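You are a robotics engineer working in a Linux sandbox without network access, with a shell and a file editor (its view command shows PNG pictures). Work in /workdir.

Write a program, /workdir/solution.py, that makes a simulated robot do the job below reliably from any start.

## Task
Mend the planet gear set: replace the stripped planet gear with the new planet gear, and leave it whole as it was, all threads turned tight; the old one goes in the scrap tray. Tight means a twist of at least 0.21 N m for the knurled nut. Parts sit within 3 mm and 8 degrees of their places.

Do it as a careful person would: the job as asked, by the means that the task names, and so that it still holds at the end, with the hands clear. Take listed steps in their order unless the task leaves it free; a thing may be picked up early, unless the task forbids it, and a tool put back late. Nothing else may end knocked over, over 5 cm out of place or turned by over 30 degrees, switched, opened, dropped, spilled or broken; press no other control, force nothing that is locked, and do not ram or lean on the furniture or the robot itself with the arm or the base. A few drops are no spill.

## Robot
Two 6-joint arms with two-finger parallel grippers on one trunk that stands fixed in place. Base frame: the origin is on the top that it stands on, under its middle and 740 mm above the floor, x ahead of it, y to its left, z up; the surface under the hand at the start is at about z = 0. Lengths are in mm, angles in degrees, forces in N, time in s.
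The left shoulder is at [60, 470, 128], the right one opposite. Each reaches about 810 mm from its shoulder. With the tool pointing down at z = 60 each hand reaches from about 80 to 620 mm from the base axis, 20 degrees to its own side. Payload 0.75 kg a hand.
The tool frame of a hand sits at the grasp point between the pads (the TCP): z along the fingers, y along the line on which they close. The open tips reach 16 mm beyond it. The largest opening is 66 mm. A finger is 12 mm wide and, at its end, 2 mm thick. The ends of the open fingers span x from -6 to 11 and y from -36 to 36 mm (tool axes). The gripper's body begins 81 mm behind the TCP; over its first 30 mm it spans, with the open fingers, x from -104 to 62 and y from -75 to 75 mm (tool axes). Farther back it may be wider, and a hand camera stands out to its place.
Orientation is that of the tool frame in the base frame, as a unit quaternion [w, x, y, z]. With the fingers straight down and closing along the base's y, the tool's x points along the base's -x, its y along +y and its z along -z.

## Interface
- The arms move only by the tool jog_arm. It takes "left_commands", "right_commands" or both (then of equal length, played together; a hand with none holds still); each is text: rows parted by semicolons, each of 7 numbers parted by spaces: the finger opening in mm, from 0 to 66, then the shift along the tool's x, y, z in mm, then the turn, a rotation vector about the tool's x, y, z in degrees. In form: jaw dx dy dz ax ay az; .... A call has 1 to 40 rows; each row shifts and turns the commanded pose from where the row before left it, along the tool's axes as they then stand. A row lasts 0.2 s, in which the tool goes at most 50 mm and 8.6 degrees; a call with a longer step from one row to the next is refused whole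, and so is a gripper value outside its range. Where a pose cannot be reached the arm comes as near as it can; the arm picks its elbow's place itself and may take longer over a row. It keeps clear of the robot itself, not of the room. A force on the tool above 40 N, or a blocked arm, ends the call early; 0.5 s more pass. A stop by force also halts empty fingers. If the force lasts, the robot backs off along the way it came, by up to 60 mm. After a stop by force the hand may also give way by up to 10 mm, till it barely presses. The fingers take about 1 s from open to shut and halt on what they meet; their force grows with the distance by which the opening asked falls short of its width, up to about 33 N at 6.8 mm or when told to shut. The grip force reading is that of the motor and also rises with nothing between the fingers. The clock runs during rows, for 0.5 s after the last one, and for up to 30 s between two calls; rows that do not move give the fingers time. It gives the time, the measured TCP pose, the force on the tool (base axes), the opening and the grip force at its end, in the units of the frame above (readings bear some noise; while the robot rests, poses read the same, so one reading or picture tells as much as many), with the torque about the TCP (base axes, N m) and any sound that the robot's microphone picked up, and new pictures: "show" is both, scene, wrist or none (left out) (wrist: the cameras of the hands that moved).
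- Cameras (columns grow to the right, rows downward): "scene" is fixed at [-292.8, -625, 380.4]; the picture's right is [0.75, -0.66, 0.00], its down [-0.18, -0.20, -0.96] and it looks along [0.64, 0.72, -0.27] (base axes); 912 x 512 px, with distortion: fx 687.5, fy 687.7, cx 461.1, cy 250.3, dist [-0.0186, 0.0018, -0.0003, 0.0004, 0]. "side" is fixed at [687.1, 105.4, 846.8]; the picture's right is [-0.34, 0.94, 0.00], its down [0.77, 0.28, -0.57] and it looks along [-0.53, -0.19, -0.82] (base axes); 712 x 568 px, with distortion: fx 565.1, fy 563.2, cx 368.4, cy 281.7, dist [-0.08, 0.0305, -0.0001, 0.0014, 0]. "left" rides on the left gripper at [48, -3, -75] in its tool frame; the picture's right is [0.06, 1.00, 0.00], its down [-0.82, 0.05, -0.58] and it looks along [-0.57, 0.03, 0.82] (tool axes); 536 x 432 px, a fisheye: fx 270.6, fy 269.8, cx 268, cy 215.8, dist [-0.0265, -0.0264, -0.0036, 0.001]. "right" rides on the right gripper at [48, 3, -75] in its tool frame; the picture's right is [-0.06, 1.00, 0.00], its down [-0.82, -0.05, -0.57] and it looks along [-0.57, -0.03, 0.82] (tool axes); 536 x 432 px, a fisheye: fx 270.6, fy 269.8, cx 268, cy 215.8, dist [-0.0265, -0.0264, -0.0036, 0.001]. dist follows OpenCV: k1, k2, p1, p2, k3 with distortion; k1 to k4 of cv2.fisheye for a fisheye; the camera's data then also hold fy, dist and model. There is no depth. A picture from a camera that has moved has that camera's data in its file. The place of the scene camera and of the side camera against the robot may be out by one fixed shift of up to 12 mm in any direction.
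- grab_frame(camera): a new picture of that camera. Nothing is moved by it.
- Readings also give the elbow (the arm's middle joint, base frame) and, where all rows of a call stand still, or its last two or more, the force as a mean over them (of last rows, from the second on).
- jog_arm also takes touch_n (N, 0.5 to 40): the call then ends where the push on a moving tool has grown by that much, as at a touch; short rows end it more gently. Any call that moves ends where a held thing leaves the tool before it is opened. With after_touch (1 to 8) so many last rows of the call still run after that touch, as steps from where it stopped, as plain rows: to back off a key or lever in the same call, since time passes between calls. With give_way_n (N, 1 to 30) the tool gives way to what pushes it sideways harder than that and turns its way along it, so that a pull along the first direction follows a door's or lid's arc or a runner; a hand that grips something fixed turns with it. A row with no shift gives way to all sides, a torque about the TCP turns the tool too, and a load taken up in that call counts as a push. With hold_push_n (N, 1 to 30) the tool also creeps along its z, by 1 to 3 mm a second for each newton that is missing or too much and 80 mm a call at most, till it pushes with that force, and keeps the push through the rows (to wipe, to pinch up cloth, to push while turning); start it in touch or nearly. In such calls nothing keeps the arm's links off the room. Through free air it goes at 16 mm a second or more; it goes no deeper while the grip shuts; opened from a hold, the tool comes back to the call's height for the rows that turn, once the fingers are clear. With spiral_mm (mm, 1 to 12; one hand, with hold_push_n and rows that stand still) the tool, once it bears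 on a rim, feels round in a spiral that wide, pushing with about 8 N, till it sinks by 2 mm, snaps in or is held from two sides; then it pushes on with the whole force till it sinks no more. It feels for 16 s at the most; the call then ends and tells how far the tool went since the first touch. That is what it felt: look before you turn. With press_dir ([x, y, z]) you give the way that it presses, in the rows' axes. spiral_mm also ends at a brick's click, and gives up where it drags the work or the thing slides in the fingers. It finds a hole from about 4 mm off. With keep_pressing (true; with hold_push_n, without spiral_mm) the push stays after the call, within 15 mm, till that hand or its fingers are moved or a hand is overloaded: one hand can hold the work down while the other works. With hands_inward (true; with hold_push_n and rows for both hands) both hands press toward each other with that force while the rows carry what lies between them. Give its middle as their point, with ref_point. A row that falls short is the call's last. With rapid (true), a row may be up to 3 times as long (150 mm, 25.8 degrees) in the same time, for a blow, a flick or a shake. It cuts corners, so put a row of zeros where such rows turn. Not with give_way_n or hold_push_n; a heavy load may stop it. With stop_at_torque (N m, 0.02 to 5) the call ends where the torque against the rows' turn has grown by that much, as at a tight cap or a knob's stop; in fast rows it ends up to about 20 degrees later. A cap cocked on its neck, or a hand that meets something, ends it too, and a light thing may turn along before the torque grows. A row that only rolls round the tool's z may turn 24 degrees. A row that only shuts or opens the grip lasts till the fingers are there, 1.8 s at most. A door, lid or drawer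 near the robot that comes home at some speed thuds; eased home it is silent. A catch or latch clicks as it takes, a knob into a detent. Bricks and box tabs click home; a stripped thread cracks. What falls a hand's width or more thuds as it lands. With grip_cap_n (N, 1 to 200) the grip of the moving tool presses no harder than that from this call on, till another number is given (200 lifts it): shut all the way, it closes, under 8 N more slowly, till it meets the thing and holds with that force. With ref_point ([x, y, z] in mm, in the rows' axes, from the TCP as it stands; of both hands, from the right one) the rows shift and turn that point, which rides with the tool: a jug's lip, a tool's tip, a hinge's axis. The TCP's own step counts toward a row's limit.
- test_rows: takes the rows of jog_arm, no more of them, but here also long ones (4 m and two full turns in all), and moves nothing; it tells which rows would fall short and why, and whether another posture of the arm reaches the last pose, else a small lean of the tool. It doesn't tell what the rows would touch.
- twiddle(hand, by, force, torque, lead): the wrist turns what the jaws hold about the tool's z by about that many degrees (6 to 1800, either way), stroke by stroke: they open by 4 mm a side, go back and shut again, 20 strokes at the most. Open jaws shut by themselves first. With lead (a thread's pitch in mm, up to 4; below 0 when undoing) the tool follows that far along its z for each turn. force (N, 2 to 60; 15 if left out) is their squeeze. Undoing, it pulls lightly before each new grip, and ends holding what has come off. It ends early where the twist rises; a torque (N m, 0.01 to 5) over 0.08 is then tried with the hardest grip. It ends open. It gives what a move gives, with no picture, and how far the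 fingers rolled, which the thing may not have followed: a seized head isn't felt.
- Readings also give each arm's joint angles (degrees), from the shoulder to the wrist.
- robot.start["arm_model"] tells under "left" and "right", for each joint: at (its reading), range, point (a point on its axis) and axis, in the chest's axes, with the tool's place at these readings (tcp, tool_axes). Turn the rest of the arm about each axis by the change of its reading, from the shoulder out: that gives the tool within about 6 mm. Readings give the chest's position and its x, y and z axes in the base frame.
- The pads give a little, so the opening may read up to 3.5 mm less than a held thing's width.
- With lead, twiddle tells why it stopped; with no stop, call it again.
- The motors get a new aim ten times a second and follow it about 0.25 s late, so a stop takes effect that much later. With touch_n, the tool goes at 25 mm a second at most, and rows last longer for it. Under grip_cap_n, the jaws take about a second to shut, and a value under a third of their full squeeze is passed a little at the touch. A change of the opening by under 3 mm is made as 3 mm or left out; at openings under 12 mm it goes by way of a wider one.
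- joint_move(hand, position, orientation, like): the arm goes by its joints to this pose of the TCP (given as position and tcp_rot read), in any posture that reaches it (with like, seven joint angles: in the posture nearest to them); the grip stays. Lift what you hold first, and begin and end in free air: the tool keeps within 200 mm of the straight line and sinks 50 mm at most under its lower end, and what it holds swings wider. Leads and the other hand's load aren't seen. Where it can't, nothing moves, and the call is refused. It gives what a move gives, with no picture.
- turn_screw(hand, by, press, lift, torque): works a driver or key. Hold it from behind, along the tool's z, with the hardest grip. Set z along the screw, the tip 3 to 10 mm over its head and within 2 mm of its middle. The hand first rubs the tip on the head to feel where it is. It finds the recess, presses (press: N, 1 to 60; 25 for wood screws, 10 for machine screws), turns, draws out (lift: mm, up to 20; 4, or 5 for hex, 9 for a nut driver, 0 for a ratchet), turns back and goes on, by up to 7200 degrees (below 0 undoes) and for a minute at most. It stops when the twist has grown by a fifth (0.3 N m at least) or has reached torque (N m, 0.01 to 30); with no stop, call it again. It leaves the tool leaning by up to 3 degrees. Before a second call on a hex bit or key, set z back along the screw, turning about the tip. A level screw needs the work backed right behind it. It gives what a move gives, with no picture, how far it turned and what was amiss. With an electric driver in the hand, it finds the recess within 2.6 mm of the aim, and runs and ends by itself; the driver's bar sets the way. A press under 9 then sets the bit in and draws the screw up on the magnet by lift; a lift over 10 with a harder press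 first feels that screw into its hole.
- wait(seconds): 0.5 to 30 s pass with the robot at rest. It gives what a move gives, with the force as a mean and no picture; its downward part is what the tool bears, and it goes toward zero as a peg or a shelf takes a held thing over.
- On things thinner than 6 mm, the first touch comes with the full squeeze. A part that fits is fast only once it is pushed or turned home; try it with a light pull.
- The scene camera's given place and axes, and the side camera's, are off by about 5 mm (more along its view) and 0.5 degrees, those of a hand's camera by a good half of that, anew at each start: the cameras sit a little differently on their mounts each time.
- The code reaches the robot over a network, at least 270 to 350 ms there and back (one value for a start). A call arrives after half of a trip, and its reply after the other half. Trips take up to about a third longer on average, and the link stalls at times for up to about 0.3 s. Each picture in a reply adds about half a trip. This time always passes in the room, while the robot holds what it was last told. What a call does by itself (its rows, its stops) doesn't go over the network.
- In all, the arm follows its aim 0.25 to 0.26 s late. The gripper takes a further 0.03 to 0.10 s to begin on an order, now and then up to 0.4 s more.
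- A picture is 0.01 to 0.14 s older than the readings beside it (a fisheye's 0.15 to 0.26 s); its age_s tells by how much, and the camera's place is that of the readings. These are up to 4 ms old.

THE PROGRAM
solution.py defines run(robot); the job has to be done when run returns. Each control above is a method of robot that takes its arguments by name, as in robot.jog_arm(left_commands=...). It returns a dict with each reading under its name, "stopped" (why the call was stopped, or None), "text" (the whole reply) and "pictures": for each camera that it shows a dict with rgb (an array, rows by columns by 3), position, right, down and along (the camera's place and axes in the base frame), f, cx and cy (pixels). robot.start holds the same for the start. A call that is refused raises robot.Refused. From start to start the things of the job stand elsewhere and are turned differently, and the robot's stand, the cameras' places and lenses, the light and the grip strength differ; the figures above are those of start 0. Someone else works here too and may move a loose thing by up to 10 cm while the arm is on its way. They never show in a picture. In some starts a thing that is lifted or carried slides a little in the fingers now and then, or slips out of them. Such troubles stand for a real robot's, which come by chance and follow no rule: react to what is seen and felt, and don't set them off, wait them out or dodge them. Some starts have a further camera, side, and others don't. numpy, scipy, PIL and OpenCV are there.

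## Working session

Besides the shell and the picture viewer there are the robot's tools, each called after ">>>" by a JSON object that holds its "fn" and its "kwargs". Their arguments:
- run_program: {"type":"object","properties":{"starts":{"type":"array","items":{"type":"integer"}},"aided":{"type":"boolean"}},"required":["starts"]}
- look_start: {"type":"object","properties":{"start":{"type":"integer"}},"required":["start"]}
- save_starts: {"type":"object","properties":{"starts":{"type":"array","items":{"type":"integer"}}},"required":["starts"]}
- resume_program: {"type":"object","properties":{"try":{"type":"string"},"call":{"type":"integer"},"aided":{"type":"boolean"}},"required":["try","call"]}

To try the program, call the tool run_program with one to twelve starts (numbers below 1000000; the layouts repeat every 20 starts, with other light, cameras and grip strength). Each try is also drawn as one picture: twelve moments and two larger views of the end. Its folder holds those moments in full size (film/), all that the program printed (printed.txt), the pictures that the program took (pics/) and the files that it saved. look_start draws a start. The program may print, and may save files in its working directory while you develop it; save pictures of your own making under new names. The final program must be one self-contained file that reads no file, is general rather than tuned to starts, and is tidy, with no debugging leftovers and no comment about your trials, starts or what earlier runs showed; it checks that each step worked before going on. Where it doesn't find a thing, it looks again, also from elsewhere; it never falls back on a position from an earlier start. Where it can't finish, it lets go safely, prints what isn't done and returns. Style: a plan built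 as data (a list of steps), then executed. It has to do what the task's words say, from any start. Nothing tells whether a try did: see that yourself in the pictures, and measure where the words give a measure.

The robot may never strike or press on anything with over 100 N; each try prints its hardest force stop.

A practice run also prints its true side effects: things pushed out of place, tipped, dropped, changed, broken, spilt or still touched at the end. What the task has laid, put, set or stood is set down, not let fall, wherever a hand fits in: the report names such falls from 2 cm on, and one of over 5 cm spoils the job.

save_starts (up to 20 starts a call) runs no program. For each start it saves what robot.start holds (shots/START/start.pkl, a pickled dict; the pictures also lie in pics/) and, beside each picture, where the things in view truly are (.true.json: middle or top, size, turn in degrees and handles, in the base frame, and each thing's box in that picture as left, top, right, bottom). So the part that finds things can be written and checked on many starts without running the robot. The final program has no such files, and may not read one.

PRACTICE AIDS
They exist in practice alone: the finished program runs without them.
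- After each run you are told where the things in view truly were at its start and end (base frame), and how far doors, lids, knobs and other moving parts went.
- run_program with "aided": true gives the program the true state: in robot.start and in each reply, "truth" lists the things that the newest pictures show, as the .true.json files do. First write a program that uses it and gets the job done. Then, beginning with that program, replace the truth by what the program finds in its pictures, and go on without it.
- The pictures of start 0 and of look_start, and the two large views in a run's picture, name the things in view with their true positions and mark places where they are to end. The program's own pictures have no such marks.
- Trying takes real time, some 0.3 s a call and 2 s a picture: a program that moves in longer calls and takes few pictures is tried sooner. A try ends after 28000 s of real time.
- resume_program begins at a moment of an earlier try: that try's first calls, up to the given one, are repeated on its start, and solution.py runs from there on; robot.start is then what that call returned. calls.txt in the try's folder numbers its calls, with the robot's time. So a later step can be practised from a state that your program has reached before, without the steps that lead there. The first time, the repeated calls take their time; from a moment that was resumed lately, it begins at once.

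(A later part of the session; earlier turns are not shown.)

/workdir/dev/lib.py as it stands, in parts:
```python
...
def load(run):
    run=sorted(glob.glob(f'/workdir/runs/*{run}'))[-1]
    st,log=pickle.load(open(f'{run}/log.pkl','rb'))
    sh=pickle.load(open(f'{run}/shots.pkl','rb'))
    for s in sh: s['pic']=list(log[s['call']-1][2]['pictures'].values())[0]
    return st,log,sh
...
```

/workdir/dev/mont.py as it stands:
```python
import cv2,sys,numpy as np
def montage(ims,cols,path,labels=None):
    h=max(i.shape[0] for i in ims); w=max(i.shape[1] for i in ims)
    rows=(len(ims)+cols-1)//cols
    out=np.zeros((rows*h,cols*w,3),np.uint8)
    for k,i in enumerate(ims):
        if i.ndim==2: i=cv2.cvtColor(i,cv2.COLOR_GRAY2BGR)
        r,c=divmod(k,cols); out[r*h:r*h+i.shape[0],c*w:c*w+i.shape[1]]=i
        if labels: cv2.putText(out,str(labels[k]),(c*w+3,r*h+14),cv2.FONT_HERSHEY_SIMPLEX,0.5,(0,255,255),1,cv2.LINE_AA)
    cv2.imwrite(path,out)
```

```bash
cd /workdir && cat src/a_geom.py src/b_model.py src/d_arm.py
```

```text
"""Mends a planet gear set: strips it down, swaps the stripped gear for the new one and builds it up again.

The parts are found and followed by laying simple solid models on the pictures. The bolted-down gear set
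also serves as the landmark against which the arms' readings are corrected.
Lengths are in mm and angles in degrees; a pose is a 4 x 4 matrix in the base frame.
"""
import itertools
from collections import namedtuple
from functools import cached_property

import cv2
import numpy as np
from numpy.linalg import inv, norm
from scipy.ndimage import binary_opening, distance_transform_edt, gaussian_filter1d, maximum_filter
from scipy.spatial.transform import Rotation

# ---------------------------------------------------------------- geometry


def frame(rotation=np.eye(3), position=(0, 0, 0)):
    pose = np.eye(4)
    pose[:3, :3], pose[:3, 3] = rotation, position
    return pose


def shift(x=0.0, y=0.0, z=0.0):
    return frame(position=(x, y, z))


def raised(pose, by):
    return shift(z=by) @ pose


def at_height(pose, height):
    return raised(pose, height - pose[2, 3])


def turn(vector):
    return Rotation.from_rotvec(np.array(vector, float), degrees=True).as_matrix()


def turn_of(rotation):
    return Rotation.from_matrix(rotation[:3, :3]).as_rotvec(degrees=True)


def yawed(angle):
    return frame(turn((0, 0, angle)))


def yaw_of(pose):
    return np.degrees(np.arctan2(-pose[0, 1], pose[1, 1]))


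def tilt_of(pose):
    return np.degrees(np.arccos(min(1.0, abs(pose[2, 2]))))


def levelled(pose):
    return shift(*pose[:3, 3]) @ yawed(yaw_of(pose))


def bearing(vector):
    return np.degrees(np.arctan2(vector[1], vector[0]))


def wrap(angle, period=360.0):
    return (angle + period / 2) % period - period / 2


def carry(pose, points):
    return np.asarray(points, float) @ pose[:3, :3].T + pose[:3, 3]


def nudged(pose, step):
    """The pose shifted by step[:3] and turned about its own origin by step[3:]."""
    return frame(turn(step[3:]) @ pose[:3, :3], pose[:3, 3] + step[:3])


def gap(goal, pose):
    """The step that nudges pose onto goal."""
    return np.r_[goal[:3, 3] - pose[:3, 3], turn_of(goal[:3, :3] @ pose[:3, :3].T)]


def spread(doubts, pose=np.eye(4)):
    """The covariance of a step that is in doubt by so much along and about the axes of a pose."""
    axes = np.kron(np.eye(2), pose[:3, :3])
    return axes * np.square(doubts) @ axes.T


def apart(one, other):
    """The level distance between two poses."""
    return norm(one[:2, 3] - other[:2, 3])


def unit(vectors):
    return vectors / (norm(vectors, axis=-1, keepdims=True) + 1e-9)


def round_about(angles):
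    """Level unit vectors at these angles (radians)."""
    return np.stack([np.cos(angles), np.sin(angles)], -1)


# ---------------------------------------------------------------- the parts

# Rough colours: only the direction of the change from one surface to the next is used.
PAINT = {
    "bench": (100, 155, 120), "plate": (40, 62, 92), "steel": (205, 205, 205), "race": (87, 87, 87),
    "carrier": (105, 102, 102), "black": (20, 20, 22), "flank": (30, 48, 40), "seal": (170, 50, 40),
    "cream": (230, 220, 198), "cream teeth": (100, 115, 90), "brown": (145, 85, 40), "brown teeth": (50, 60, 40),
    "blue": (55, 100, 175), "navy": (30, 55, 100), "gold": (190, 145, 40), "brass": (130, 95, 15),
    "nut": (135, 132, 135), "knurl": (100, 140, 115), "bore": (70, 100, 85), "red": (170, 50, 40),
}
# Hues that the pixels are sorted into, as the logarithms of red and of blue over green.
TINTS = {"green": (-0.45, -0.23), "pale": (0.03, -0.06), "blue": (-0.48, 0.38), "yellow": (0.22, -0.8),
         "brown": (0.42, -0.47), "red": (0.75, -0.15)}

# An upright cylinder (size: its radius) or block (size: half its length and width, and its turn).
Solid = namedtuple("Solid", "x y size foot top face wall toothed", defaults=(None, False))
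PIN_CIRCLE = 34.0
PIN_ANGLES = (0, 120, 240)
PINS = PIN_CIRCLE * round_about(np.radians(PIN_ANGLES))
TEETH = 28
TOOTH_RADII = (22.5, 21.0, 19.3)  # at the tip, halfway up and at the root


def mark(x, y, radius, height, paint, layer=1):
    """A patch on a top face; higher layers cover lower ones."""
    return Solid(x, y, radius, height, height + 0.01 * layer, paint)


def placed(solids, x, y, z):
    return [s._replace(x=s.x + x, y=s.y + y, foot=s.foot + z, top=s.top + z) for s in solids]


def carrier_solids():
    solids = [Solid(0, 0, (55.8, 55.8, 0), 0, 8.1, "plate", "plate"), Solid(0, 0, 40, 8.1, 32, "black", "black"),
              Solid(0, 0, 49, 32, 44.4, "carrier", "flank"),
              mark(0, 0, 47, 44.4, "black"), mark(0, 0, 45.4, 44.4, "carrier", 2),
              Solid(0, 0, 8.5, 44.4, 61, None), Solid(0, 0, 6, 61, 94, None)]
    for x, y in itertools.product((-46, 46), repeat=2):
        solids += [Solid(x, y, 6.4, 8.1, 9.3, "steel", "plate"), Solid(x, y, 4.6, 9.3, 13, None)]
    for x, y in PINS:
        solids += [Solid(x, y, 8.1, 44.4, 46, "gold", "carrier"),
                   Solid(x, y, 4, 46, 59.5, None), Solid(x, y, 2.5, 59.5, 66.5, None)]
    return solids


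def gear_solids(paint, toothed=True):
    return [Solid(0, 0, TOOTH_RADII[0 if toothed else 1], 0, 14, paint, paint + " teeth", toothed),
            mark(0, 0, 10.86, 14, "race"), mark(0, 0, 9.29, 14, "seal", 2), mark(0, 0, 6.93, 14, "race", 3)]


def retainer_solids():
    solids = [Solid(0, 0, 12, 0, 12, "blue", "navy"), mark(0, 0, 6.5, 12, None)]
    for (x, y), angle in zip(PINS, PIN_ANGLES):
        solids += [Solid(x / 2, y / 2, (PIN_CIRCLE / 2, 6.05, angle), 0, 3, "blue", "navy"),
                   Solid(x, y, 7.85, 0, 3, "blue", "navy"), mark(x, y, 3.2, 3, None)]
    return solids


def collar_solids():
    return [Solid(0, 0, 10.5, 0.7, 9.5, "brass", "brass"), mark(0, 0, 6.5, 9.5, None)]


def nut_solids():
    return [Solid(0, 0, 14.75, 0, 11, "nut", "knurl"), mark(0, 0, 6.25, 11, "bore")]


def gear_set_solids():
    gears = [solid for x, y in PINS for solid in placed(gear_solids("cream", False), x, y, 46)]
    stack = placed(retainer_solids(), 0, 0, 61) + placed(collar_solids(), 0, 0, 73) + placed(nut_solids(), 0, 0, 84)
    return carrier_solids() + gears + stack


def tray_solids():
    solids = [Solid(0, 0, (52, 67, 0), 0, 4, "red", "red")]
    for side, (reach, half, foot, top) in itertools.product((-1, 1), ((54, 1, 4, 32), (64.5, 4.5, 32, 35))):
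        solids += [Solid(side * (reach - half), 0, (half, reach + 12, 0), foot, top, "red", "red"),
                   Solid(0, side * (reach + 15 - half), (reach - 3, half, 0), foot, top, "red", "red")]
    return solids


class Shape:
    """Solids that move as one, with points along their rims. A paint of None hides but is not looked for."""

    def __init__(self, solids):
        self.solids = solids
        self.height = max(s.top for s in solids)
        self.toothed = solids[0].toothed
        self.paints = np.array([[PAINT.get(p, (np.nan,) * 3) for p in (s.wall, s.face)] for s in solids])
        rims = [(np.c_[xy, np.full(len(xy), z)], np.c_[out, np.zeros(len(xy))],
                 np.full(len(xy), index), np.full(len(xy), upper))
                for index, solid in enumerate(solids) if solid.face
                for xy, out in [self.outline(solid)]
                for z, upper in ((solid.top, 1), (solid.foot, 0)) if upper or (solid.wall and not solid.toothed)]
        self.points, self.outward, self.owner, self.upper = map(np.concatenate, zip(*rims))
        self.radius = norm(self.points[:, :2], axis=1).max()

    @staticmethod
    def outline(solid):
        """Points round a solid, seen from above, and the outward direction at each."""
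        middle = np.array([solid.x, solid.y])
        if solid.toothed:
            tip, half, root = TOOTH_RADII
            radius, lean = np.tile([(tip, half, root, half), (0, 1.2, 0, -1.2)], TEETH)
            angles = np.linspace(0, 2 * np.pi, 4 * TEETH, endpoint=False)
            return radius[:, None] * round_about(angles), round_about(angles + lean)
        if np.isscalar(solid.size):
            out = round_about(np.linspace(0, 2 * np.pi, 12 * int(1.4 + solid.size / 5.3), endpoint=False))
            return middle + solid.size * out, out
        half, axes = solid.size[:2], turn((0, 0, solid.size[2]))[:2, :2].T
        sides = [(middle + sign * half[k] * axes[k] + along * half[1 - k] * axes[1 - k], sign * axes[k])
                 for k in (0, 1) for sign in (-1, 1) for along in np.linspace(-0.9, 0.9, int(half[1 - k] / 1.83))]
        return tuple(map(np.array, zip(*sides)))

    def hit(self, eye, rays):
        """For each ray: how far off it meets this shape, which solid, and whether on its top."""
        def slab(low, high, start, way):
            a, b = (low - start) / (way + 1e-12), (high - start) / (way + 1e-12)
            return np.minimum(a, b), np.maximum(a, b)

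        flat = rays[:, :2]
        square = (flat ** 2).sum(1) + 1e-18
        ranges, tops = [], []
        for solid in self.solids:
            start = eye[:2] - (solid.x, solid.y)
            if np.isscalar(solid.size):
                middle = -(flat @ start) / square
                chord = middle ** 2 - (start @ start - solid.size ** 2) / square
                half = np.sign(chord) * np.sqrt(abs(chord))
                enter, leave = middle - half, middle + half
            else:
                axes = turn((0, 0, solid.size[2]))[:2, :2].T
                (a, b), (c, d) = (slab(-h, h, start @ axis, flat @ axis) for h, axis in zip(solid.size, axes))
                enter, leave = np.maximum(a, c), np.minimum(b, d)
            above, below = slab(solid.foot, solid.top, eye[2], rays[:, 2])
            first = np.maximum(enter, above)
            ranges.append(np.where((first < np.minimum(leave, below)) & (first > 0), first, np.inf))
            tops.append(above > enter)
            if solid.toothed:
                x, y = (start + flat * above[:, None]).T
                phase = abs(wrap(np.arctan2(y, x) * TEETH / (2 * np.pi), 1))
                tops[-1] &= np.hypot(x, y) < np.interp(phase, (0.12, 0.25, 0.33), TOOTH_RADII)
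        which, each = np.argmin(ranges, 0), np.arange(len(rays))
        return np.array(ranges)[which, each], which, np.array(tops)[which, each].astype(int)


# How a thing looks: its shape, the hues of its main face, and the turn after which it looks the same again.
Looks = namedtuple("Looks", "shape tints period")
SOUND_GEAR = Looks(Shape(gear_solids("cream")), ("pale",), 360 / TEETH)
LOOKS = {
    "gear set": Looks(Shape(gear_set_solids()), ("blue",), 360),
    "carrier": Looks(Shape(carrier_solids()), ("blue",), 360),
    "second gear": SOUND_GEAR, "third gear": SOUND_GEAR, "new gear": SOUND_GEAR,
    "old gear": Looks(Shape(gear_solids("brown")), ("brown", "yellow"), 360 / TEETH),
    "retainer": Looks(Shape(retainer_solids()), ("blue",), 120),
    "collar": Looks(Shape(collar_solids()), ("yellow", "brown"), 0),
    "nut": Looks(Shape(nut_solids()), ("pale",), 0),
    "tray": Looks(Shape(tray_solids()), ("red",), 180),
}

# How a part is handled: the height of its seat, the top of the pin or stud that it slides on, its width in
# the fingers, how far over its foot the fingertips hold it, and how far along the tool's x its axis then lies.
Part = namedtuple("Part", "seat entry width tips offset")
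GEAR = Part(46.0, 67.0, 43.0, 3.0, 2.0)
PARTS = {"old gear": GEAR, "new gear": GEAR, "retainer": Part(61.0, 96.0, 23.0, 5.0, 2.0),
         "collar": Part(73.5, 96.0, 20.0, 2.0, 2.0), "nut": Part(83.3, 96.0, 29.0, 2.0, 0.0)}
THREAD_PITCH = 1.5
THREAD_START = 92.3  # the height of the nut's foot where its thread takes hold

# A finger's outline as the hand's camera sees it (tool axes, y from the pad outward).
FINGER = np.array([(17.2, 21.7, -30), (7.9, 2.15, 16), (7.9, 0, 16), (-1.9, 0, 16), (-18.6, 4.6, -30)])
FINGER_ROOT = np.array([(-32, 8, -66), (0, 60, -66), (28, 60, -40), (22, 22, -36)])
# Cuts through a finger: z, from x, to x, thickness.
FINGER_CUTS = ((16, -3, 9, 2), (6, -6, 11, 7), (-10, -12, 14, 14), (-30, -19, 18, 22), (-50, -28, 26, 42))


def hand_points(opening):
    """Points on the underside of the hand, in tool axes."""
    fingers = [(x, side * (opening / 2 + y), z) for z, back, front, thick in FINGER_CUTS for side in (1, -1)
               for x in np.linspace(back, front, 4) for y in np.linspace(0, thick, 3)]
    camera = itertools.product((30, 50, 70), (-20, 0, 20), (-60,))
    body = itertools.product(np.linspace(-104, 62, 9), np.linspace(-75, 75, 9), (-81,))
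    return np.array([*fingers, *camera, *body], float)


# ---------------------------------------------------------------- the arms

DOWN = frame(np.diag([-1.0, 1.0, -1.0]))
WIDE = 66.0
TIP = 16.0
ROLL_LIMIT = 160.0


class Trouble(Exception):
    """A step did not work out."""


class Chain:
    """The joints of one arm."""

    def __init__(self, start, hand):
        model, chest = start["arm_model"][hand], frame(np.transpose(start["chest axes"]), start["chest position"])
        self.used = [k for k, (low, high) in enumerate(model["range"]) if high > low]
        self.zero = np.array(model["at"])[self.used]
        self.points = carry(chest, model["point"])[self.used]
        self.axes = unit(np.array(model["axis"])[self.used] @ chest[:3, :3].T)
        self.tool = chest @ frame(np.transpose(model["tool_axes"]), model["tcp"])
        self.tool[:3, :3] = Rotation.from_matrix(self.tool[:3, :3]).as_matrix()
        self.shoulder, elbow, wrist = self.points[[1, 2, 4]]
        self.length = norm(elbow - self.shoulder) + norm(wrist - elbow)
        self.hand_length = norm(self.tool[:3, 3] - wrist)

    def forward(self, joints):
        """The tool's pose, and how it changes with each degree of each joint."""
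        link, axes, points = np.eye(4), [], []
        for axis, point, rotation in zip(self.axes, self.points, turn(self.axes * (joints - self.zero)[:, None])):
            axes.append(link[:3, :3] @ axis)
            points.append(carry(link, point))
            link = link @ frame(rotation, point - rotation @ point)
        tool = link @ self.tool
        return tool, np.c_[np.radians(np.cross(axes, tool[:3, 3] - points)), axes].T

    def inverse(self, pose, joints):
        for _ in range(80):
            tool, slopes = self.forward(joints)
            miss = gap(pose, tool)
            if abs(miss).max() < 0.005:
                return joints
            step = np.linalg.lstsq(slopes, miss, rcond=1e-4)[0]
            joints = joints + step / max(1, abs(step).max() / 10)
        raise Trouble("a place is out of the arm's reach")


class Arm:
    """One arm, with what it has learnt of its friction and of the error in its readings."""

    def __init__(self, robot, hand):
        self.robot, self.hand, self.chain = robot, hand, Chain(robot.start, hand)
        self.jaw = WIDE
        self.aim = None  # the commanded pose, where known
        self.mount = None  # the camera's pose in the tool frame
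        self.sighting = None  # the readings when the tool's true pose was last seen
        self.lags = []
        self.errors, self.doubt = np.zeros(31), np.eye(31)
        self.note(robot.start)

    def note(self, reply):
        w, x, y, z = reply[self.hand + "_tcp_rot"]
        self.reply, self.opening = reply, reply[self.hand + "_opening"]
        self.read = frame(Rotation.from_quat([x, y, z, w]).as_matrix(), reply[self.hand + "_position"])
        self.joints = self.chain.inverse(self.read, np.array(reply[self.hand + "_joint angles"])[self.chain.used])

    def error_terms(self, joints):
        """The readings' error is taken as a constant, joint offsets, a drift with position and a turn of it all."""
        tool, slopes = self.chain.forward(joints)
        offset = tool[:3, 3] - (200, 0, 100)
        drift = np.kron(offset / 100, np.diag([0.8] * 3 + [0.3] * 3))
        swing = np.r_[np.radians(np.cross((0, 0, 1), offset)), 0, 0, 1]
        return np.c_[np.diag([12.0] * 3 + [4.0] * 3), 0.7 * slopes, drift, swing]

    def learn(self, pose, covariance):
        """Takes in a sighting of where the tool truly is (a Kalman filter's update)."""
        if self.sighting is not None:
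            self.doubt[:6, :6] += np.eye(6) * 0.05 ** 2 * (0.1 + norm(gap(self.read, self.sighting)) / 100)
        terms, noise = self.error_terms(self.joints), 6 * covariance + spread([0.15] * 3 + [0.12] * 3)
        gain = self.doubt @ terms.T @ inv(terms @ self.doubt @ terms.T + noise)
        self.errors = self.errors + gain @ (gap(pose, self.read) - terms @ self.errors)
        self.doubt = self.doubt - gain @ terms @ self.doubt
        self.sighting = self.read

    @property
    def pose(self):
        return nudged(self.read, self.error_terms(self.joints) @ self.errors)

    @property
    def twist(self):
        """The torque against a clockwise turn, in N m."""
        return -self.read[:3, 2] @ self.reply[self.hand + "_torque"]

    def heading(self, pose):
        """The yaw of the hand there, with its wrist unrolled."""
        return bearing(pose[:3, 3] - self.chain.shoulder)

    def roll_at(self, pose):
        return wrap(yaw_of(pose) - self.heading(pose))

    def strain(self, pose):
        """The share of its length that the arm needs for this place, with the fingers down."""
        return norm(pose[:3, 3] + (0, 0, self.chain.hand_length) - self.chain.shoulder) / self.chain.length

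    def reaches(self, pose):
        return self.strain(pose) < 0.965 and norm(pose[:2, 3] - self.chain.shoulder[:2]) > 160

    def joints_for(self, pose):
        joints = self.joints
        for _ in range(3):
            joints = wrap(self.chain.inverse(nudged(pose, -self.error_terms(joints) @ self.errors), joints))
        return joints

    def stretch(self, joints):
        return norm((self.chain.forward(joints)[0][:3, 3] - self.chain.shoulder)[:2]) / 460

    @staticmethod
    def usual_lead(stretch):
        return np.array([(-0.2, -2.55 * stretch, -0.65, -0.07, -0.3, -0.2),
                         (0.2, 0.5 - 0.8 * stretch, 0.2, 0.07, 0.22, 0.2)])

    def lead(self, joints, ways):
        """How far each joint's command has to run ahead when it turns up (1), down (-1) or rests (0)."""
        stretch = self.stretch(joints)
        total, weight = np.zeros((2, 6)), np.full((2, 6), 0.4)
        for age, (then, turned, surplus) in enumerate(reversed(self.lags[-80:])):
            share = 0.93 ** age * np.exp(-0.5 * ((then - stretch) / 0.15) ** 2) * np.array([turned < 0, turned > 0])
            total, weight = total + share * surplus, weight + share
        down, up = self.usual_lead(stretch) + total / weight
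        return (up + down) / 2 + ways * (up - down) / 2

    def relax(self):
        """Commands the pose at which the arm rests, so that it presses on nothing and the command is known."""
        aim = self.chain.forward(self.joints + self.lead(self.joints, 0))[0]
        x, y, z, w = Rotation.from_matrix(aim[:3, :3]).as_quat()
        self.note(self.robot.joint_move(hand=self.hand, position=aim[:3, 3].tolist(), orientation=[w, x, y, z],
                                        like=self.reply[self.hand + "_joint angles"]))
        self.aim = aim
        self.went_through()

    def went_through(self):
        """False after a stop on torque; any other stop is trouble, and so is a row that fell short."""
        reason = "the arm cannot get there" if "out of reach" in self.reply["text"] else self.reply["stopped"]
        if reason:
            self.aim = None
            if "torque" not in reason:
                raise Trouble(reason)
        return not reason

    def commands(self, aims):
        """The rows that step the command through these poses."""
        steps = [inv(before) @ after for before, after in zip([self.aim, *aims], aims)]
        rows = [" ".join(f"{value:.4f}" for value in (self.jaw, *step[:3, 3], *turn_of(step))) for step in steps]
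        return {self.hand + "_commands": "; ".join(rows)}

    def play(self, aims, rest=1, **options):
        """Goes through these poses, a row each, and rests for some more rows; says whether it got through."""
        aims = aims + aims[-1:] * rest
        for first in range(0, len(aims), 40):
            batch = aims[first:first + 40]
            self.note(self.robot.jog_arm(**self.commands(batch), **options))
            self.aim = batch[-1]
            if not self.went_through():
                return False
        return True

    def is_allowed(self, goal):
        """Whether the robot would take the hand to this true pose, coming from above."""
        if self.aim is None:
            self.relax()
        ahead = shift(230, self.chain.shoulder[1] / 3, 200)
        aims = [ahead @ yawed(self.heading(ahead) + roll) @ DOWN
                for roll in np.linspace(self.roll_at(self.pose), self.roll_at(goal), 4)]
        aims.append(self.chain.forward(self.joints_for(goal))[0])
        return "robot's body" not in self.robot.test_rows(**self.commands(aims))["text"]

    def move(self, goal, pace=25.0, free=True):
        """Goes straight to a true pose, at pace mm a row. A free move touches nothing, and shows the friction."""
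        if self.aim is None:
            self.relax()
        first, last = self.joints, self.joints_for(goal)
        start, end = (self.chain.forward(joints)[0][:3, 3] for joints in (first, last))
        count = int(np.ceil(max(1.5 * norm(end - start) / pace, abs(last - first)[[0, 3, 5]].sum() / 4.5,
                                abs((last - first)[[1, 2, 4]].sum()) / 3, 2)))
        path = [first]
        for share in (1 - np.cos(np.linspace(0, np.pi, count + 1)[1:])) / 2:
            between = first + share * (last - first)
            rotation = self.chain.forward(between)[0][:3, :3]
            path.append(self.chain.inverse(frame(rotation, start + share * (end - start)), between))
        ways = np.clip(np.diff(path, axis=0) * count / 0.03, -1, 1)
        commands = [joints + self.lead(joints, way) for joints, way in zip(path, [ways[0], *ways])]
        self.play([self.chain.forward(joints)[0] for joints in commands])
        if free:
            turned = np.trunc(ways[-1]) * ((self.joints - first) * ways[-1] > 0.08)
            usual = self.usual_lead(self.stretch(last))
            surplus = commands[-1] - self.joints - np.where(turned > 0, usual[1], usual[0])
            self.lags.append((self.stretch(last), turned, np.clip(surplus, -1, 1)))

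    def is_at(self, goal, within):
        miss = gap(goal, self.pose)
        return norm(miss[:2]) < within and abs(miss[2]) < 1.5 * within and norm(miss[3:5]) < 1.5 * within

    def settle(self, goal, within=0.8):
        """Goes to a pose, and a few times again till it is this near."""
        for _ in range(4):
            self.move(goal, pace=8)
            if self.is_at(goal, within):
                break

    def roll(self, angle, rise=0.0, pace=22.0, **options):
        """Turns the last joint alone, anticlockwise from above; says whether it got there."""
        if self.aim is None:
            self.relax()
        joints = self.chain.inverse(raised(self.aim, rise), self.joints)
        way = np.eye(6)[5] * np.sign(self.chain.forward(joints)[1][5, 5])
        angles = np.linspace(0, angle, int(np.ceil(abs(angle) / pace)) + 1)
        return self.play([self.chain.forward(joints + way * a)[0] for a in angles], **options)

    def set_jaw(self, opening):
        if self.aim is None:
            self.relax()
        self.jaw = opening
        self.play([self.aim], rest=2)

    def view(self):
        """A picture from the hand. In the first one, the fingers show how the camera sits."""
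        view = View(self.robot.grab_frame(camera=self.hand)["pictures"][self.hand])
        mount = self.mount
        if mount is None:
            fit = view.align(lambda tool: finger_edges(tool, self.opening), self.read, self.read,
                             spread([3] * 3 + [0.25] * 3), (24, 18, 12, 6, 3, 2))
            mount = inv(self.read) @ view.pose
            if fit.support > 0.8:
                mount = self.mount = inv(fit.pose) @ view.pose
        view.pose = self.pose @ mount
        view.hide_fingers(self.pose, self.opening)
        return view
```

```bash
cd /workdir && cat src/c_vision.py; cat build.sh; cat dev/rec.py
```

```text
# ---------------------------------------------------------------- seeing

Edges = namedtuple("Edges", "points tangents contrast")
Fit = namedtuple("Fit", "pose support count covariance")


class View:
    """One picture and its lens."""

    def __init__(self, picture):
        self.rgb = picture["rgb"].astype(np.float32)
        self.focal = np.array([picture["f"], picture.get("fy", picture["f"])])
        self.centre = np.array([picture["cx"], picture["cy"]])
        self.dist = np.array(picture.get("dist", np.zeros(5)), float)
        self.fisheye = picture.get("model") == "fisheye"
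        axes = np.c_[picture["right"], picture["down"], picture["along"]]
        self.pose = frame(Rotation.from_matrix(axes).as_matrix(), picture["position"])
        self.open = np.zeros(self.rgb.shape[:2], np.uint8)
        self.open[3:-3, 3:-3] = 1
        if self.fisheye:
            rows, columns = np.indices(self.open.shape)
            self.open[np.hypot(columns - self.centre[0], rows - self.centre[1]) > 0.97 * self.centre[0]] = 0

    def bend(self, angle):
        """Distance from the picture's middle, in focal lengths, of a ray at this angle to the axis."""
        if self.fisheye:
            return angle * np.polyval(np.r_[self.dist[3::-1], 1], angle ** 2)
        slope = np.tan(np.minimum(angle, 0.9))
        return slope * np.polyval(np.r_[self.dist[[4, 1, 0]], 1], slope ** 2)

    def pixels(self, points):
        seen = carry(inv(self.pose), points)
        off = np.hypot(seen[..., :1], seen[..., 1:2]) + 1e-9
        angle = np.minimum(np.arctan2(off, seen[..., 2:]), 1.45)
        return self.centre + self.focal * seen[..., :2] * (self.bend(angle) / off)

    def rays(self, pixels):
        flat = (pixels - self.centre) / self.focal
        angles = np.linspace(0, 1.45 if self.fisheye else 0.9, 800)
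        angle = np.interp(norm(flat, axis=-1, keepdims=True), self.bend(angles), angles)
        return np.concatenate([unit(flat) * np.sin(angle), np.cos(angle)], -1) @ self.pose[:3, :3].T

    def ground(self, pixels, height):
        """Where these pixels lie on a level plane."""
        rays, eye = self.rays(np.asarray(pixels, float)), self.pose[:3, 3]
        return eye + rays * (height - eye[2]) / np.minimum(rays[..., 2:], -1e-3)

    def pixel_size(self, point):
        return norm(point - self.pose[:3, 3]) / self.focal[0]

    def sample(self, pixels, image):
        grid = pixels.astype(np.float32).reshape(len(pixels), -1, 2)
        blend = cv2.INTER_NEAREST if image.dtype == np.uint8 else cv2.INTER_LINEAR
        return cv2.remap(image, grid, None, blend).reshape(pixels.shape[:-1] + image.shape[2:])

    def shows(self, pixels):
        return self.sample(pixels, self.open) > 0

    def hide_fingers(self, tool, opening):
        for side in (1, -1):
            outline = (np.r_[FINGER, FINGER_ROOT, FINGER[:1]] + (0, opening / 2, 0)) * (1, side, 1)
            dense = np.concatenate([np.linspace(a, b, 6) for a, b in zip(outline, outline[1:])])
            polygon = [self.pixels(carry(tool, dense)).round().astype(np.int32)]
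            cv2.fillPoly(self.open, polygon, 0)
            cv2.polylines(self.open, polygon, True, 0, 7)

    @cached_property
    def hues(self):
        """Each pixel's place in TINTS, or -1 where it is too dark; the bench shows the colour cast."""
        smooth = cv2.GaussianBlur(self.rgb, (0, 0), 0.8) + 8
        tint = np.log(smooth[..., ::2] / smooth[..., 1:2])
        bench = (norm(tint - TINTS["green"], axis=2) < 0.25) & (smooth[..., 1] > 70)
        if bench.any():
            tint = tint - np.median(tint[bench], axis=0) + TINTS["green"]
        hues = np.argmin([norm(tint - centre, axis=2) for centre in TINTS.values()], axis=0)
        return np.where(smooth.max(2) < np.where(hues < 2, 68, 36), -1, hues)

    def tinted(self, *tints):
        return np.isin(self.hues, [list(TINTS).index(tint) for tint in tints]) * self.open

    @cached_property
    def slopes(self):
        """The picture's change along its rows and its columns, evened out in strength."""
        blurred = cv2.GaussianBlur(self.rgb, (0, 0), 1.5)
        slopes = [cv2.Sobel(blurred, cv2.CV_32F, *order, scale=1 / 8) for order in ((1, 0), (0, 1))]
        size = np.sqrt((slopes[0] ** 2 + slopes[1] ** 2).sum(2, keepdims=True)) + 5
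        return [slope / size * self.open[..., None] for slope in slopes]

    def trace(self, pixels, scene):
        """What each pixel shows of a list of (shape, pose): the entry, its solid, top or not, the colour."""
        rays, count = self.rays(pixels), len(pixels)
        nearest, paint = np.full(count, np.inf), np.tile(np.array(PAINT["bench"], float), (count, 1))
        entry, solid, upper = np.full((3, count), -1)
        for index, (shape, pose) in enumerate(scene):
            reach, which, top = shape.hit(carry(inv(pose), self.pose[:3, 3]), rays @ pose[:3, :3])
            won = reach < nearest
            nearest[won], entry[won], solid[won], upper[won] = reach[won], index, which[won], top[won]
            paint[won] = shape.paints[which[won], top[won]]
        return entry, solid, upper, paint

    def across(self, points, tangents):
        """Pixels of points on an edge, and the edge's normals there."""
        pixels = self.pixels(points)
        return pixels, unit((self.pixels(points + 0.1 * tangents) - pixels)[:, ::-1] * (-1, 1))

    def phased(self, shape, pose):
        """The pose, for a gear turned so that its teeth fall on those in the picture."""
        if not shape.toothed:
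            return pose
        angles = np.linspace(0, 2 * np.pi, 6 * TEETH, endpoint=False)
        ring = np.c_[TOOTH_RADII[1] * round_about(angles), np.full(len(angles), shape.height)]
        pixels = self.pixels(carry(pose, ring))
        red = self.sample(pixels, self.rgb)[:, 0]
        wave = (red - gaussian_filter1d(red, 4, mode="wrap")) * self.shows(pixels) @ np.exp(1j * TEETH * angles)
        return pose @ yawed(np.angle(wave, deg=True) / TEETH)

    def edges(self, wanted, others):
        """The rims of the wanted (shape, pose) entries that should show, and the change of colour at each."""
        wanted = [(shape, self.phased(shape, pose)) for shape, pose in wanted]
        rims = [(carry(pose, shape.points), np.cross((0, 0, 1), shape.outward) @ pose[:3, :3].T,
                 np.full(len(shape.owner), index), shape.owner, shape.upper)
                for index, (shape, pose) in enumerate(wanted)]
        points, tangents, entry, owner, upper = map(np.concatenate, zip(*rims))
        pixels, normals = self.across(points, tangents)
        traced = self.trace(np.concatenate([pixels + k * normals for k in (-0.2, -1.0, 1.0)]), wanted + others)
        own, inside, outside = zip(*(np.split(t, 3) for t in traced))
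        contrast = np.nan_to_num(outside[3] - inside[3])
        keep = (own[0] == entry) & (own[1] == owner) & (own[2] == upper) & (norm(contrast, axis=1) > 35)
        keep &= ((inside[2] == upper) | (upper == 0)) & self.shows(pixels)
        return Edges(points[keep], tangents[keep], unit(contrast[keep]))

    def scan(self, edges, reach):
        """Looks across each edge, up to reach pixels; gives the three best places and their strengths."""
        pixels, normals = self.across(edges.points, edges.tangents)
        ticks = np.arange(-int(2 * reach) - 5, int(2 * reach) + 6)
        grid = (pixels[:, None, None] + normals[:, None, None] * ticks[:, None, None] / 2
                + (normals[:, ::-1] * (1, -1))[:, None, None] * np.linspace(-1, 1, 3)[:, None])
        profile = (self.sample(grid, self.rgb).mean(2) * edges.contrast[:, None]).sum(2)
        slope = gaussian_filter1d(profile, 1.4, axis=1, order=1)
        before, here, after = slope[:, 3:-5], slope[:, 4:-4], slope[:, 5:-3]
        offset = (ticks[4:-4] + 0.5 * (before - after) / np.minimum(before - 2 * here + after, -1e-6)) / 2
        peaks = np.where((here >= before) & (here > after) & (here > 1.2) & (abs(offset) < reach + 1), here, 0)
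        best = np.argsort(-peaks, axis=1)[:, :3]
        strength, offset = np.take_along_axis(peaks, best, 1), np.take_along_axis(offset, best, 1)
        places = (pixels * normals).sum(1)[:, None] + np.where(strength > 0, offset, 1e3)
        return normals, places, strength / (strength[:, :1] + 1.5)

    def search(self, edges, pose, span, yaws=(0,), heights=(0,)):
        """The level shift (up to span mm), turn and lift of a pose under which its edges match best."""
        if len(edges.points) < 12:
            return pose
        points, tangents, contrast = (values[::1 + len(values) // 200] for values in edges)
        pitch = max(2.2 * self.pixel_size(points.mean(0)), span / 60)
        ticks = pitch * np.arange(-int(span / pitch), int(span / pitch) + 1)
        shifts = np.array([(x, y, 0) for x in ticks for y in ticks if np.hypot(x, y) <= span])
        best = (-np.inf, pose)
        for yaw, height in itertools.product(yaws, heights):
            turned = nudged(pose, np.r_[0, 0, height, 0, 0, yaw])
            moved = carry(turned @ inv(pose), points)
            normals = self.across(moved, tangents @ turn((0, 0, yaw)).T)[1]
            pixels = self.pixels(moved + shifts[:, None])
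            match = sum(np.einsum("spc,pc->sp", self.sample(pixels, slope), contrast * normals[:, [k]])
                        for k, slope in enumerate(self.slopes))
            score = (match * abs(match)).mean(1)
            if score.max() > best[0]:
                best = (score.max(), shift(*shifts[score.argmax()]) @ turned)
        return best[1]

    def align(self, edges_at, start, expected, doubt, reaches=(6, 4, 2.5, 2)):
        """Moves a pose till its edges lie on the picture's; doubt (a covariance) ties it to the expected one."""
        pose, prior = start, inv(doubt)
        for reach in reaches:
            edges = edges_at(pose)
            if len(edges.points) < 10:
                return Fit(expected, 0.0, 0, doubt)
            normals, places, strength = self.scan(edges, reach)
            own = carry(inv(pose), edges.points)

            def along(candidate):
                return (self.pixels(carry(candidate, own)) * normals).sum(1)

            slopes = np.array([along(nudged(pose, 0.05 * e)) - along(pose) for e in np.eye(6)]).T / 0.05
            for width in np.geomspace(0.7 * reach, max(0.6, 0.25 * reach), 6):
                misses = places - along(pose)[:, None]
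                weights = strength / (1 + (misses / width) ** 2) ** 2
                miss, weight = (np.take_along_axis(a, weights.argmax(1)[:, None], 1)[:, 0] for a in (misses, weights))
                weighted = slopes.T * weight / 0.8 ** 2
                firmness = weighted @ slopes + prior
                pose = nudged(pose, np.linalg.solve(firmness, weighted @ miss + prior @ gap(expected, pose)))
        good = abs(miss) < 1
        self.debug = (self.pixels(carry(pose, own)), normals, miss, good)  # DEV
        return Fit(pose, good.mean(), good.sum(), inv(firmness))

    def likeness(self, looks, pose, others):
        """From 0 to 1: how far a thing's face has its hue here, and the bench around it that of the bench."""
        outline = self.pixels(carry(pose, looks.shape.points * (1.3, 1.3, 1)))
        pixels = np.array(list(itertools.product(*np.linspace(outline.min(0), outline.max(0), 40).T)))
        entry, _, _, paint = self.trace(pixels, [(looks.shape, pose)] + others)
        face = self.shows(pixels) & (entry == 0) & (paint == looks.shape.paints[0, 1]).all(1)
        bench = self.shows(pixels) & (entry < 0)
        hued, green = (self.sample(pixels, self.tinted(*tints)) for tints in (looks.tints, ["green"]))
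        return min(hued[face].sum() / (face.sum() + 5), 1.3 * (green[bench].sum() + 60) / (bench.sum() + 60))

    def patches(self, looks):
        """Where on the bench there are patches of a thing's hue and of about its size, the likeliest first."""
        stats, middles = cv2.connectedComponentsWithStats(self.tinted(*looks.tints))[2:]
        found = []
        for (_, _, width, height, area), middle in zip(stats[1:], middles[1:]):
            place = self.ground(middle, looks.shape.solids[0].top * 0.8)
            share = max(width, height) * self.pixel_size(place) / (2 * looks.shape.radius)
            if area > 15 and 0.25 < share < 2.5 and place[0] > -50 and norm(place) < 700:
                found.append((abs(np.log(share)), tuple(place[:2])))
        return [place for _, place in sorted(found)[:10]]

    def recognise(self, looks, guess, span, others):
        """The pose of a thing that lies level within span mm of the guess, or None."""
        def edges_at(pose):
            return self.edges([(looks.shape, pose)], others)

        twists = np.unique(min(looks.period, 30) * np.linspace(-0.4, 0.4, 5))
        fits = []
        for yaw in np.arange(0, max(looks.period, 1), 30):
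            start = guess @ yawed(wrap(yaw, max(looks.period, 1)))
            start = self.search(edges_at(start), start, span, twists)
            fits.append(self.align(edges_at, start, start, spread((10, 10, 1.5, 0.7, 0.7, 10)), (4, 2.5, 2)))
            if fits[-1].support > 0.85 and fits[-1].count > 40:
                break
        fit = max(fits, key=lambda f: f.support * f.count / (f.count + 10))
        if fit.support > 0.55 and fit.count >= 15 and self.likeness(looks, fit.pose, others) > 0.45:
            return fit.pose
        return None


def finger_edges(tool, opening):
    points, tangents = [], []
    for side, (first, last, count) in itertools.product((1, -1), ((0, 1, 16), (2, 3, 8), (3, 4, 16))):
        a, b = (FINGER[[first, last]] + (0, opening / 2, 0)) * (1, side, 1)
        points += [a + (b - a) * k for k in np.linspace(0.15, 0.88, count)]
        tangents += [side * unit(b - a)] * count
    contrast = unit(np.subtract(PAINT["bench"], PAINT["black"]))
    return Edges(carry(tool, points), np.array(tangents) @ tool[:3, :3].T, np.tile(contrast, (len(points), 1)))


cd /workdir; cat src/a_geom.py src/b_model.py src/c_vision.py src/d_arm.py src/e_job.py dev/rec.py $1 > solution.py


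import pickle, traceback, functools
np.set_printoptions(suppress=True,linewidth=200,precision=1)
TN={'nut':'knurled nut','collar':'brass collar','retainer':'gear retainer','old gear':'stripped planet gear','new gear':'planet gear','tray':'scrap tray','gear set':'planet carrier'}
LOG=open('trace.txt','w')
class G: job=None;rec=None;shots=[];depth=0;c=None;part='nut'
def say(*a): print(len(G.rec.log),' '*G.depth+' '.join(' '.join(str(x).split()) for x in a),file=LOG,flush=True)
class Rec:
    def __init__(s,robot): s._r=robot;s.start=robot.start;s.Refused=robot.Refused;s.log=[]
    def __getattr__(s,n):
        def f(**k):
            try: r=getattr(s._r,n)(**k)
            except s.Refused as e:
                s.log.append((n,k,{}));say('REFUSED',n,e);raise
            s.log.append((n,k,r))
            extra=[l for l in r['text'].split('\n') if not l.startswith(('left_','right_','chest','time_s','taken','right joints','left joints','stops so far','every row is in'))]
            if extra: say('##',n,extra)
            return r
        return f
def rel(p):
    j=G.job
    return p[:3,3]-(j.poses['carrier'][:3,3] if 'carrier' in j.poses else 0)
def tr(n):
    T=[t for t in next((l[2]['truth'] for l in G.rec.log[::-1] if l[2].get('truth')),[]) if t['name']==TN.get(n)]
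    if n=='new gear': T=[t for t in T if min(norm(np.array(t['centre'])-G.c-[*PINS[k],53]) for k in (0,1))>4]
    return ' '.join(f"T{np.array(t['centre'])-G.c} y{t['yaw']:.0f} t{t['tilt']} f{t['foot_top_z'][0]:.0f}" for t in T)
def state():
    a=G.job.arm
    if not a: return ''
    return f"{a.hand[0]}{rel(a.pose)} y{yaw_of(a.pose):.0f} t{tilt_of(a.pose):.1f} o{a.opening} g{a.reply[a.hand+'_gripper_force']:.0f} F{np.array(a.reply[a.hand+'_contact_force']).round()} q{a.twist:.2f}"
def hook(cls,name,after=None,nest=False):
    old=getattr(cls,name)
    @functools.wraps(old)
    def f(self,*a,**k):
        if nest:
            say('>',name,*[x for x in a if isinstance(x,str)],'t=%.0f'%next((l[2]['time_s'] for l in G.rec.log[::-1] if 'time_s' in l[2]),0));G.depth+=1
            if a and isinstance(a[0],str): G.part=a[0]
        try: r=old(self,*a,**k)
        except Trouble as e:
            if nest: say('TROUBLE',name,e,state(),tr(G.part))
            raise
        finally: G.depth-=nest
        if after: after(self,r,*a,**k)
        return r
    setattr(cls,name,f)
def after_look(j,v,*a,**k):
    f=getattr(j,'fit',None);j.fit=None
    G.shots.append(dict(call=len(G.rec.log),cam=v.pose,tool=j.arm.pose,opening=j.arm.opening,poses=dict(j.poses),mounted=set(j.mounted),load=j.load,hand=j.arm.hand,seats=dict(j.seats),hold=j.hold,first=j.first_hold))
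    if f: say('look',gap(j.arm.pose,G.before),f'{f.support:.2f}',f.count)
_look=Job.look
def look(j,*a,**k): G.before=j.arm.pose;return _look(j,*a,**k)
Job.look=look
hook(Job,'look',after_look)
hook(Job,'spot',lambda j,r,n,v:say('spot',n,r,*([rel(j.poses[n]),round(yaw_of(j.poses[n])),round(tilt_of(j.poses[n]))] if r else []),tr(n)))
hook(Job,'height_on_pin',lambda j,r,n,v:say('onpin',n,r is not None,gap(j.pinfit[0].pose,j.seats[n]),f'{j.pinfit[0].support:.2f} {j.pinfit[0].count} l{j.pinfit[1]:.2f}',tr(n)))
hook(Job,'watch_load',lambda j,r,v:say('load',gap(inv(j.arm.pose)@j.loadfit.pose,j.first_hold),rel(j.loadfit.pose),f'{j.loadfit.support:.2f}',j.loadfit.count,tr(j.load)))
hook(Arm,'move',lambda a,r,g,**k:say('move' if k.get('free',True) else 'push',state(),'miss',gap(a.pose,g)[:3],tr(G.job.load)))
hook(Arm,'roll',lambda a,r,ang,*x,**k:say('roll',round(ang),r,state(),tr('nut')))
hook(Arm,'set_jaw',lambda a,r,o:say('jaw',round(o),state(),tr(G.part)))
for n in 'survey take_off scrap put_on tighten withdraw recover pick_up lay_down slide_on unscrew run_down find'.split(): hook(Job,n,nest=n!='find')
PLAN=[s._replace(action=getattr(Job,s.action.__name__)) for s in PLAN]
_init=Job.__init__
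def init(j,r): G.job=j;_init(j,r)
Job.__init__=init
_run=run
def run(robot):
    r=G.rec=Rec(robot)
    for t in robot.start.get('truth') or []:
        if t['name']=='planet carrier': G.c=np.array(t['centre'])*[1,1,0]
    try: _run(r)
    except Exception: print(traceback.format_exc());say(traceback.format_exc())
    pickle.dump((robot.start,r.log),open('log.pkl','wb'));pickle.dump(G.shots,open('shots.pkl','wb'))
    cv2.imwrite('map.png',np.clip(G.job.bench.heights(G.job.scene(),0)*2+30*~G.job.bench.bare,0,255).astype(np.uint8)[::-1,::-1])
```

```bash
cd /workdir && cat dev/m.py | head -50; cat sum.sh out.sh; cat dev/sub.py; ls runs | tr '\n' ' '; ls shots | tr '\n' ' '; ls runs/012_start29; python - <<'E'
import json,glob
for s in range(20):
    seen={}
    for f in glob.glob(f'shots/{s}/**/*.true.json',recursive=True):
        d=json.load(open(f))
        d=d if isinstance(d,list) else d.get('things',d)
        for t in d:
            seen[(t['name'],tuple(round(x) for x in t['centre']))]=t
    c=[k[1] for k in seen if k[0]=='planet carrier'][0]
    print(s,c[:2],[(k[0][:12],k[1][:2],round(t['yaw'])) for k,t in seen.items() if abs(k[1][0]-c[0])+abs(k[1][1]-c[1])>60])
E
```

```text
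import sys;sys.path.insert(0,'/workdir/dev')
import cv2
from mont import montage
fs=sys.argv[3:]
ims=[cv2.resize(cv2.imread(f),None,fx=1.4,fy=1.4,interpolation=cv2.INTER_CUBIC) for f in fs]
montage(ims,int(sys.argv[2]),sys.argv[1],[f.split('/')[-1] for f in fs])
# brief of troubles in a batch
for d in /workdir/runs/$1_start*; do echo "== $d"; grep -h "TROUBLE\|##\|REFUSED\|Error" $d/trace.txt | grep -v "torque grew" | awk '{k=$1; if(k!=p||$2=="##")print; if($2!="##")p=k}' | cut -c1-${2:-230} | head -${3:-8}; done
cd /workdir; cut -c1-${2:-200} $(ls -dt runs/*start${1}/ | head -1)trace.txt
def sub(p,pairs):
    p='/workdir/'+p;s=open(p).read()
    for a,b in pairs:
        assert s.count(a)==1,(p,a,s.count(a))
        s=s.replace(a,b)
    open(p,'w').write(s)
def between(p,a,b,new):
    p='/workdir/'+p;s=open(p).read();i=s.index(a);j=s.index(b,i)
    open(p,'w').write(s[:i]+new+s[j:])
002_start19 003_start0 003_start13 003_start15 004_start13 005_start13 006_start13 007_start13 008_start13 009_start0 009_start13 009_start2 009_start4 010_start4 011_start0 011_start4 012_start21 012_start23 012_start25 012_start27 012_start29 012_start30 012_start31 012_start32 012_start34 012_start36 012_start39 012_start4 0 1 10 11 12 13 14 15 16 17 18 19 2 3 4 5 6 7 8 9 calls.txt
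film
film.png
log.pkl
map.png
pics
printed.txt
shots.pkl
solution.py
trace.txtTraceback (most recent call last):
  File "<stdin>", line 8, in <module>
KeyError: 'centre'
```

```bash
cd /workdir && python - <<'E'
import json,glob
for s in range(20):
    seen={}
    for f in glob.glob(f'shots/{s}/**/*.true.json',recursive=True):
        d=json.load(open(f))
        d=d if isinstance(d,list) else d.get('things',d)
        for t in d:
            if 'centre' not in t:
                if s==0: print(t)
                continue
            seen[(t['name'],tuple(round(x) for x in t['centre']))]=t
    c=[k[1] for k in seen if k[0]=='planet carrier'][0]
    print(s,c[:2],[(k[0][:12],k[1][:2],round(t['yaw'])) for k,t in seen.items() if abs(k[1][0]-c[0])+abs(k[1][1]-c[1])>60])
E
```

```text
{'name': 'scrap scrap tray', 'top': [280.0, 150.0, 4.0], 'size': [130.0, 100.0], 'yaw': -90.0}
{'name': 'scrap scrap tray', 'top': [280.0, 150.0, 4.0], 'size': [130.0, 100.0], 'yaw': -90.0}
{'name': 'scrap scrap tray', 'top': [280.0, 150.0, 4.0], 'size': [130.0, 100.0], 'yaw': -90.0}
{'name': 'scrap scrap tray', 'top': [280.0, 150.0, 4.0], 'size': [130.0, 100.0], 'yaw': -90.0}
0 (300, -80) [('planet gear', (134, -170), 123), ('scrap tray', (280, 150), -90), ('leaflet', (590, 0), -82)]
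1 (300, -80) [('planet gear', (118, -125), 105), ('leaflet', (479, -208), -92), ('scrap tray', (280, 150), -90)]
2 (150, 20) [('planet gear', (101, -199), -79), ('leaflet', (392, 66), -92), ('scrap tray', (130, 250), -90)]
3 (150, -30) [('planet gear', (255, -15), 180), ('leaflet', (447, 52), -80), ('scrap tray', (130, 200), -90)]
4 (350, -30) [('planet gear', (356, -227), 71), ('scrap tray', (330, 200), -90), ('leaflet', (586, -61), -93)]
5 (150, 20) [('planet gear', (215, -110), -74), ('leaflet', (443, 71), -100), ('scrap tray', (130, 250), -90)]
6 (150, 20) [('planet gear', (258, -247), 96), ('leaflet', (353, 97), -82), ('scrap tray', (130, 250), -90)]
7 (300, -80) [('planet gear', (106, -149), 81), ('scrap tray', (280, 150), -90), ('leaflet', (562, -6), -105)]
8 (150, 20) [('planet gear', (190, -115), 58), ('leaflet', (432, -60), -94), ('scrap tray', (130, 250), -90)]
9 (150, 20) [('planet gear', (214, -192), -90), ('leaflet', (394, 15), -83), ('scrap tray', (130, 250), -90)]
10 (150, 20) [('planet gear', (86, -145), 90), ('leaflet', (381, 108), -97), ('scrap tray', (130, 250), -90)]
11 (150, 20) [('planet gear', (248, -127), -76), ('leaflet', (398, -101), -92), ('scrap tray', (130, 250), -90)]
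12 (250, -130) [('planet gear', (377, -55), -69), ('scrap tray', (230, 100), -90), ('leaflet', (554, -80), -83)]
13 (200, -30) [('planet gear', (266, -191), -92), ('leaflet', (467, -111), -86), ('scrap tray', (180, 200), -90)]
14 (300, 20) [('planet gear', (241, -248), -58), ('scrap tray', (280, 250), -90), ('leaflet', (548, 7), -89)]
15 (150, -30) [('planet gear', (122, -190), 145), ('leaflet', (424, -91), -103), ('scrap tray', (130, 200), -90)]
16 (200, 20) [('planet gear', (227, 129), 64), ('leaflet', (451, -34), -90), ('scrap tray', (180, 250), -90)]
17 (300, 20) [('planet gear', (122, -219), 176), ('leaflet', (540, 34), -109), ('scrap tray', (280, 250), -90)]
18 (150, 20) [('planet gear', (134, -115), -95), ('leaflet', (410, 44), -94), ('scrap tray', (130, 250), -90)]
19 (150, -80) [('planet gear', (277, -253), 21), ('leaflet', (443, -140), -85)]
```

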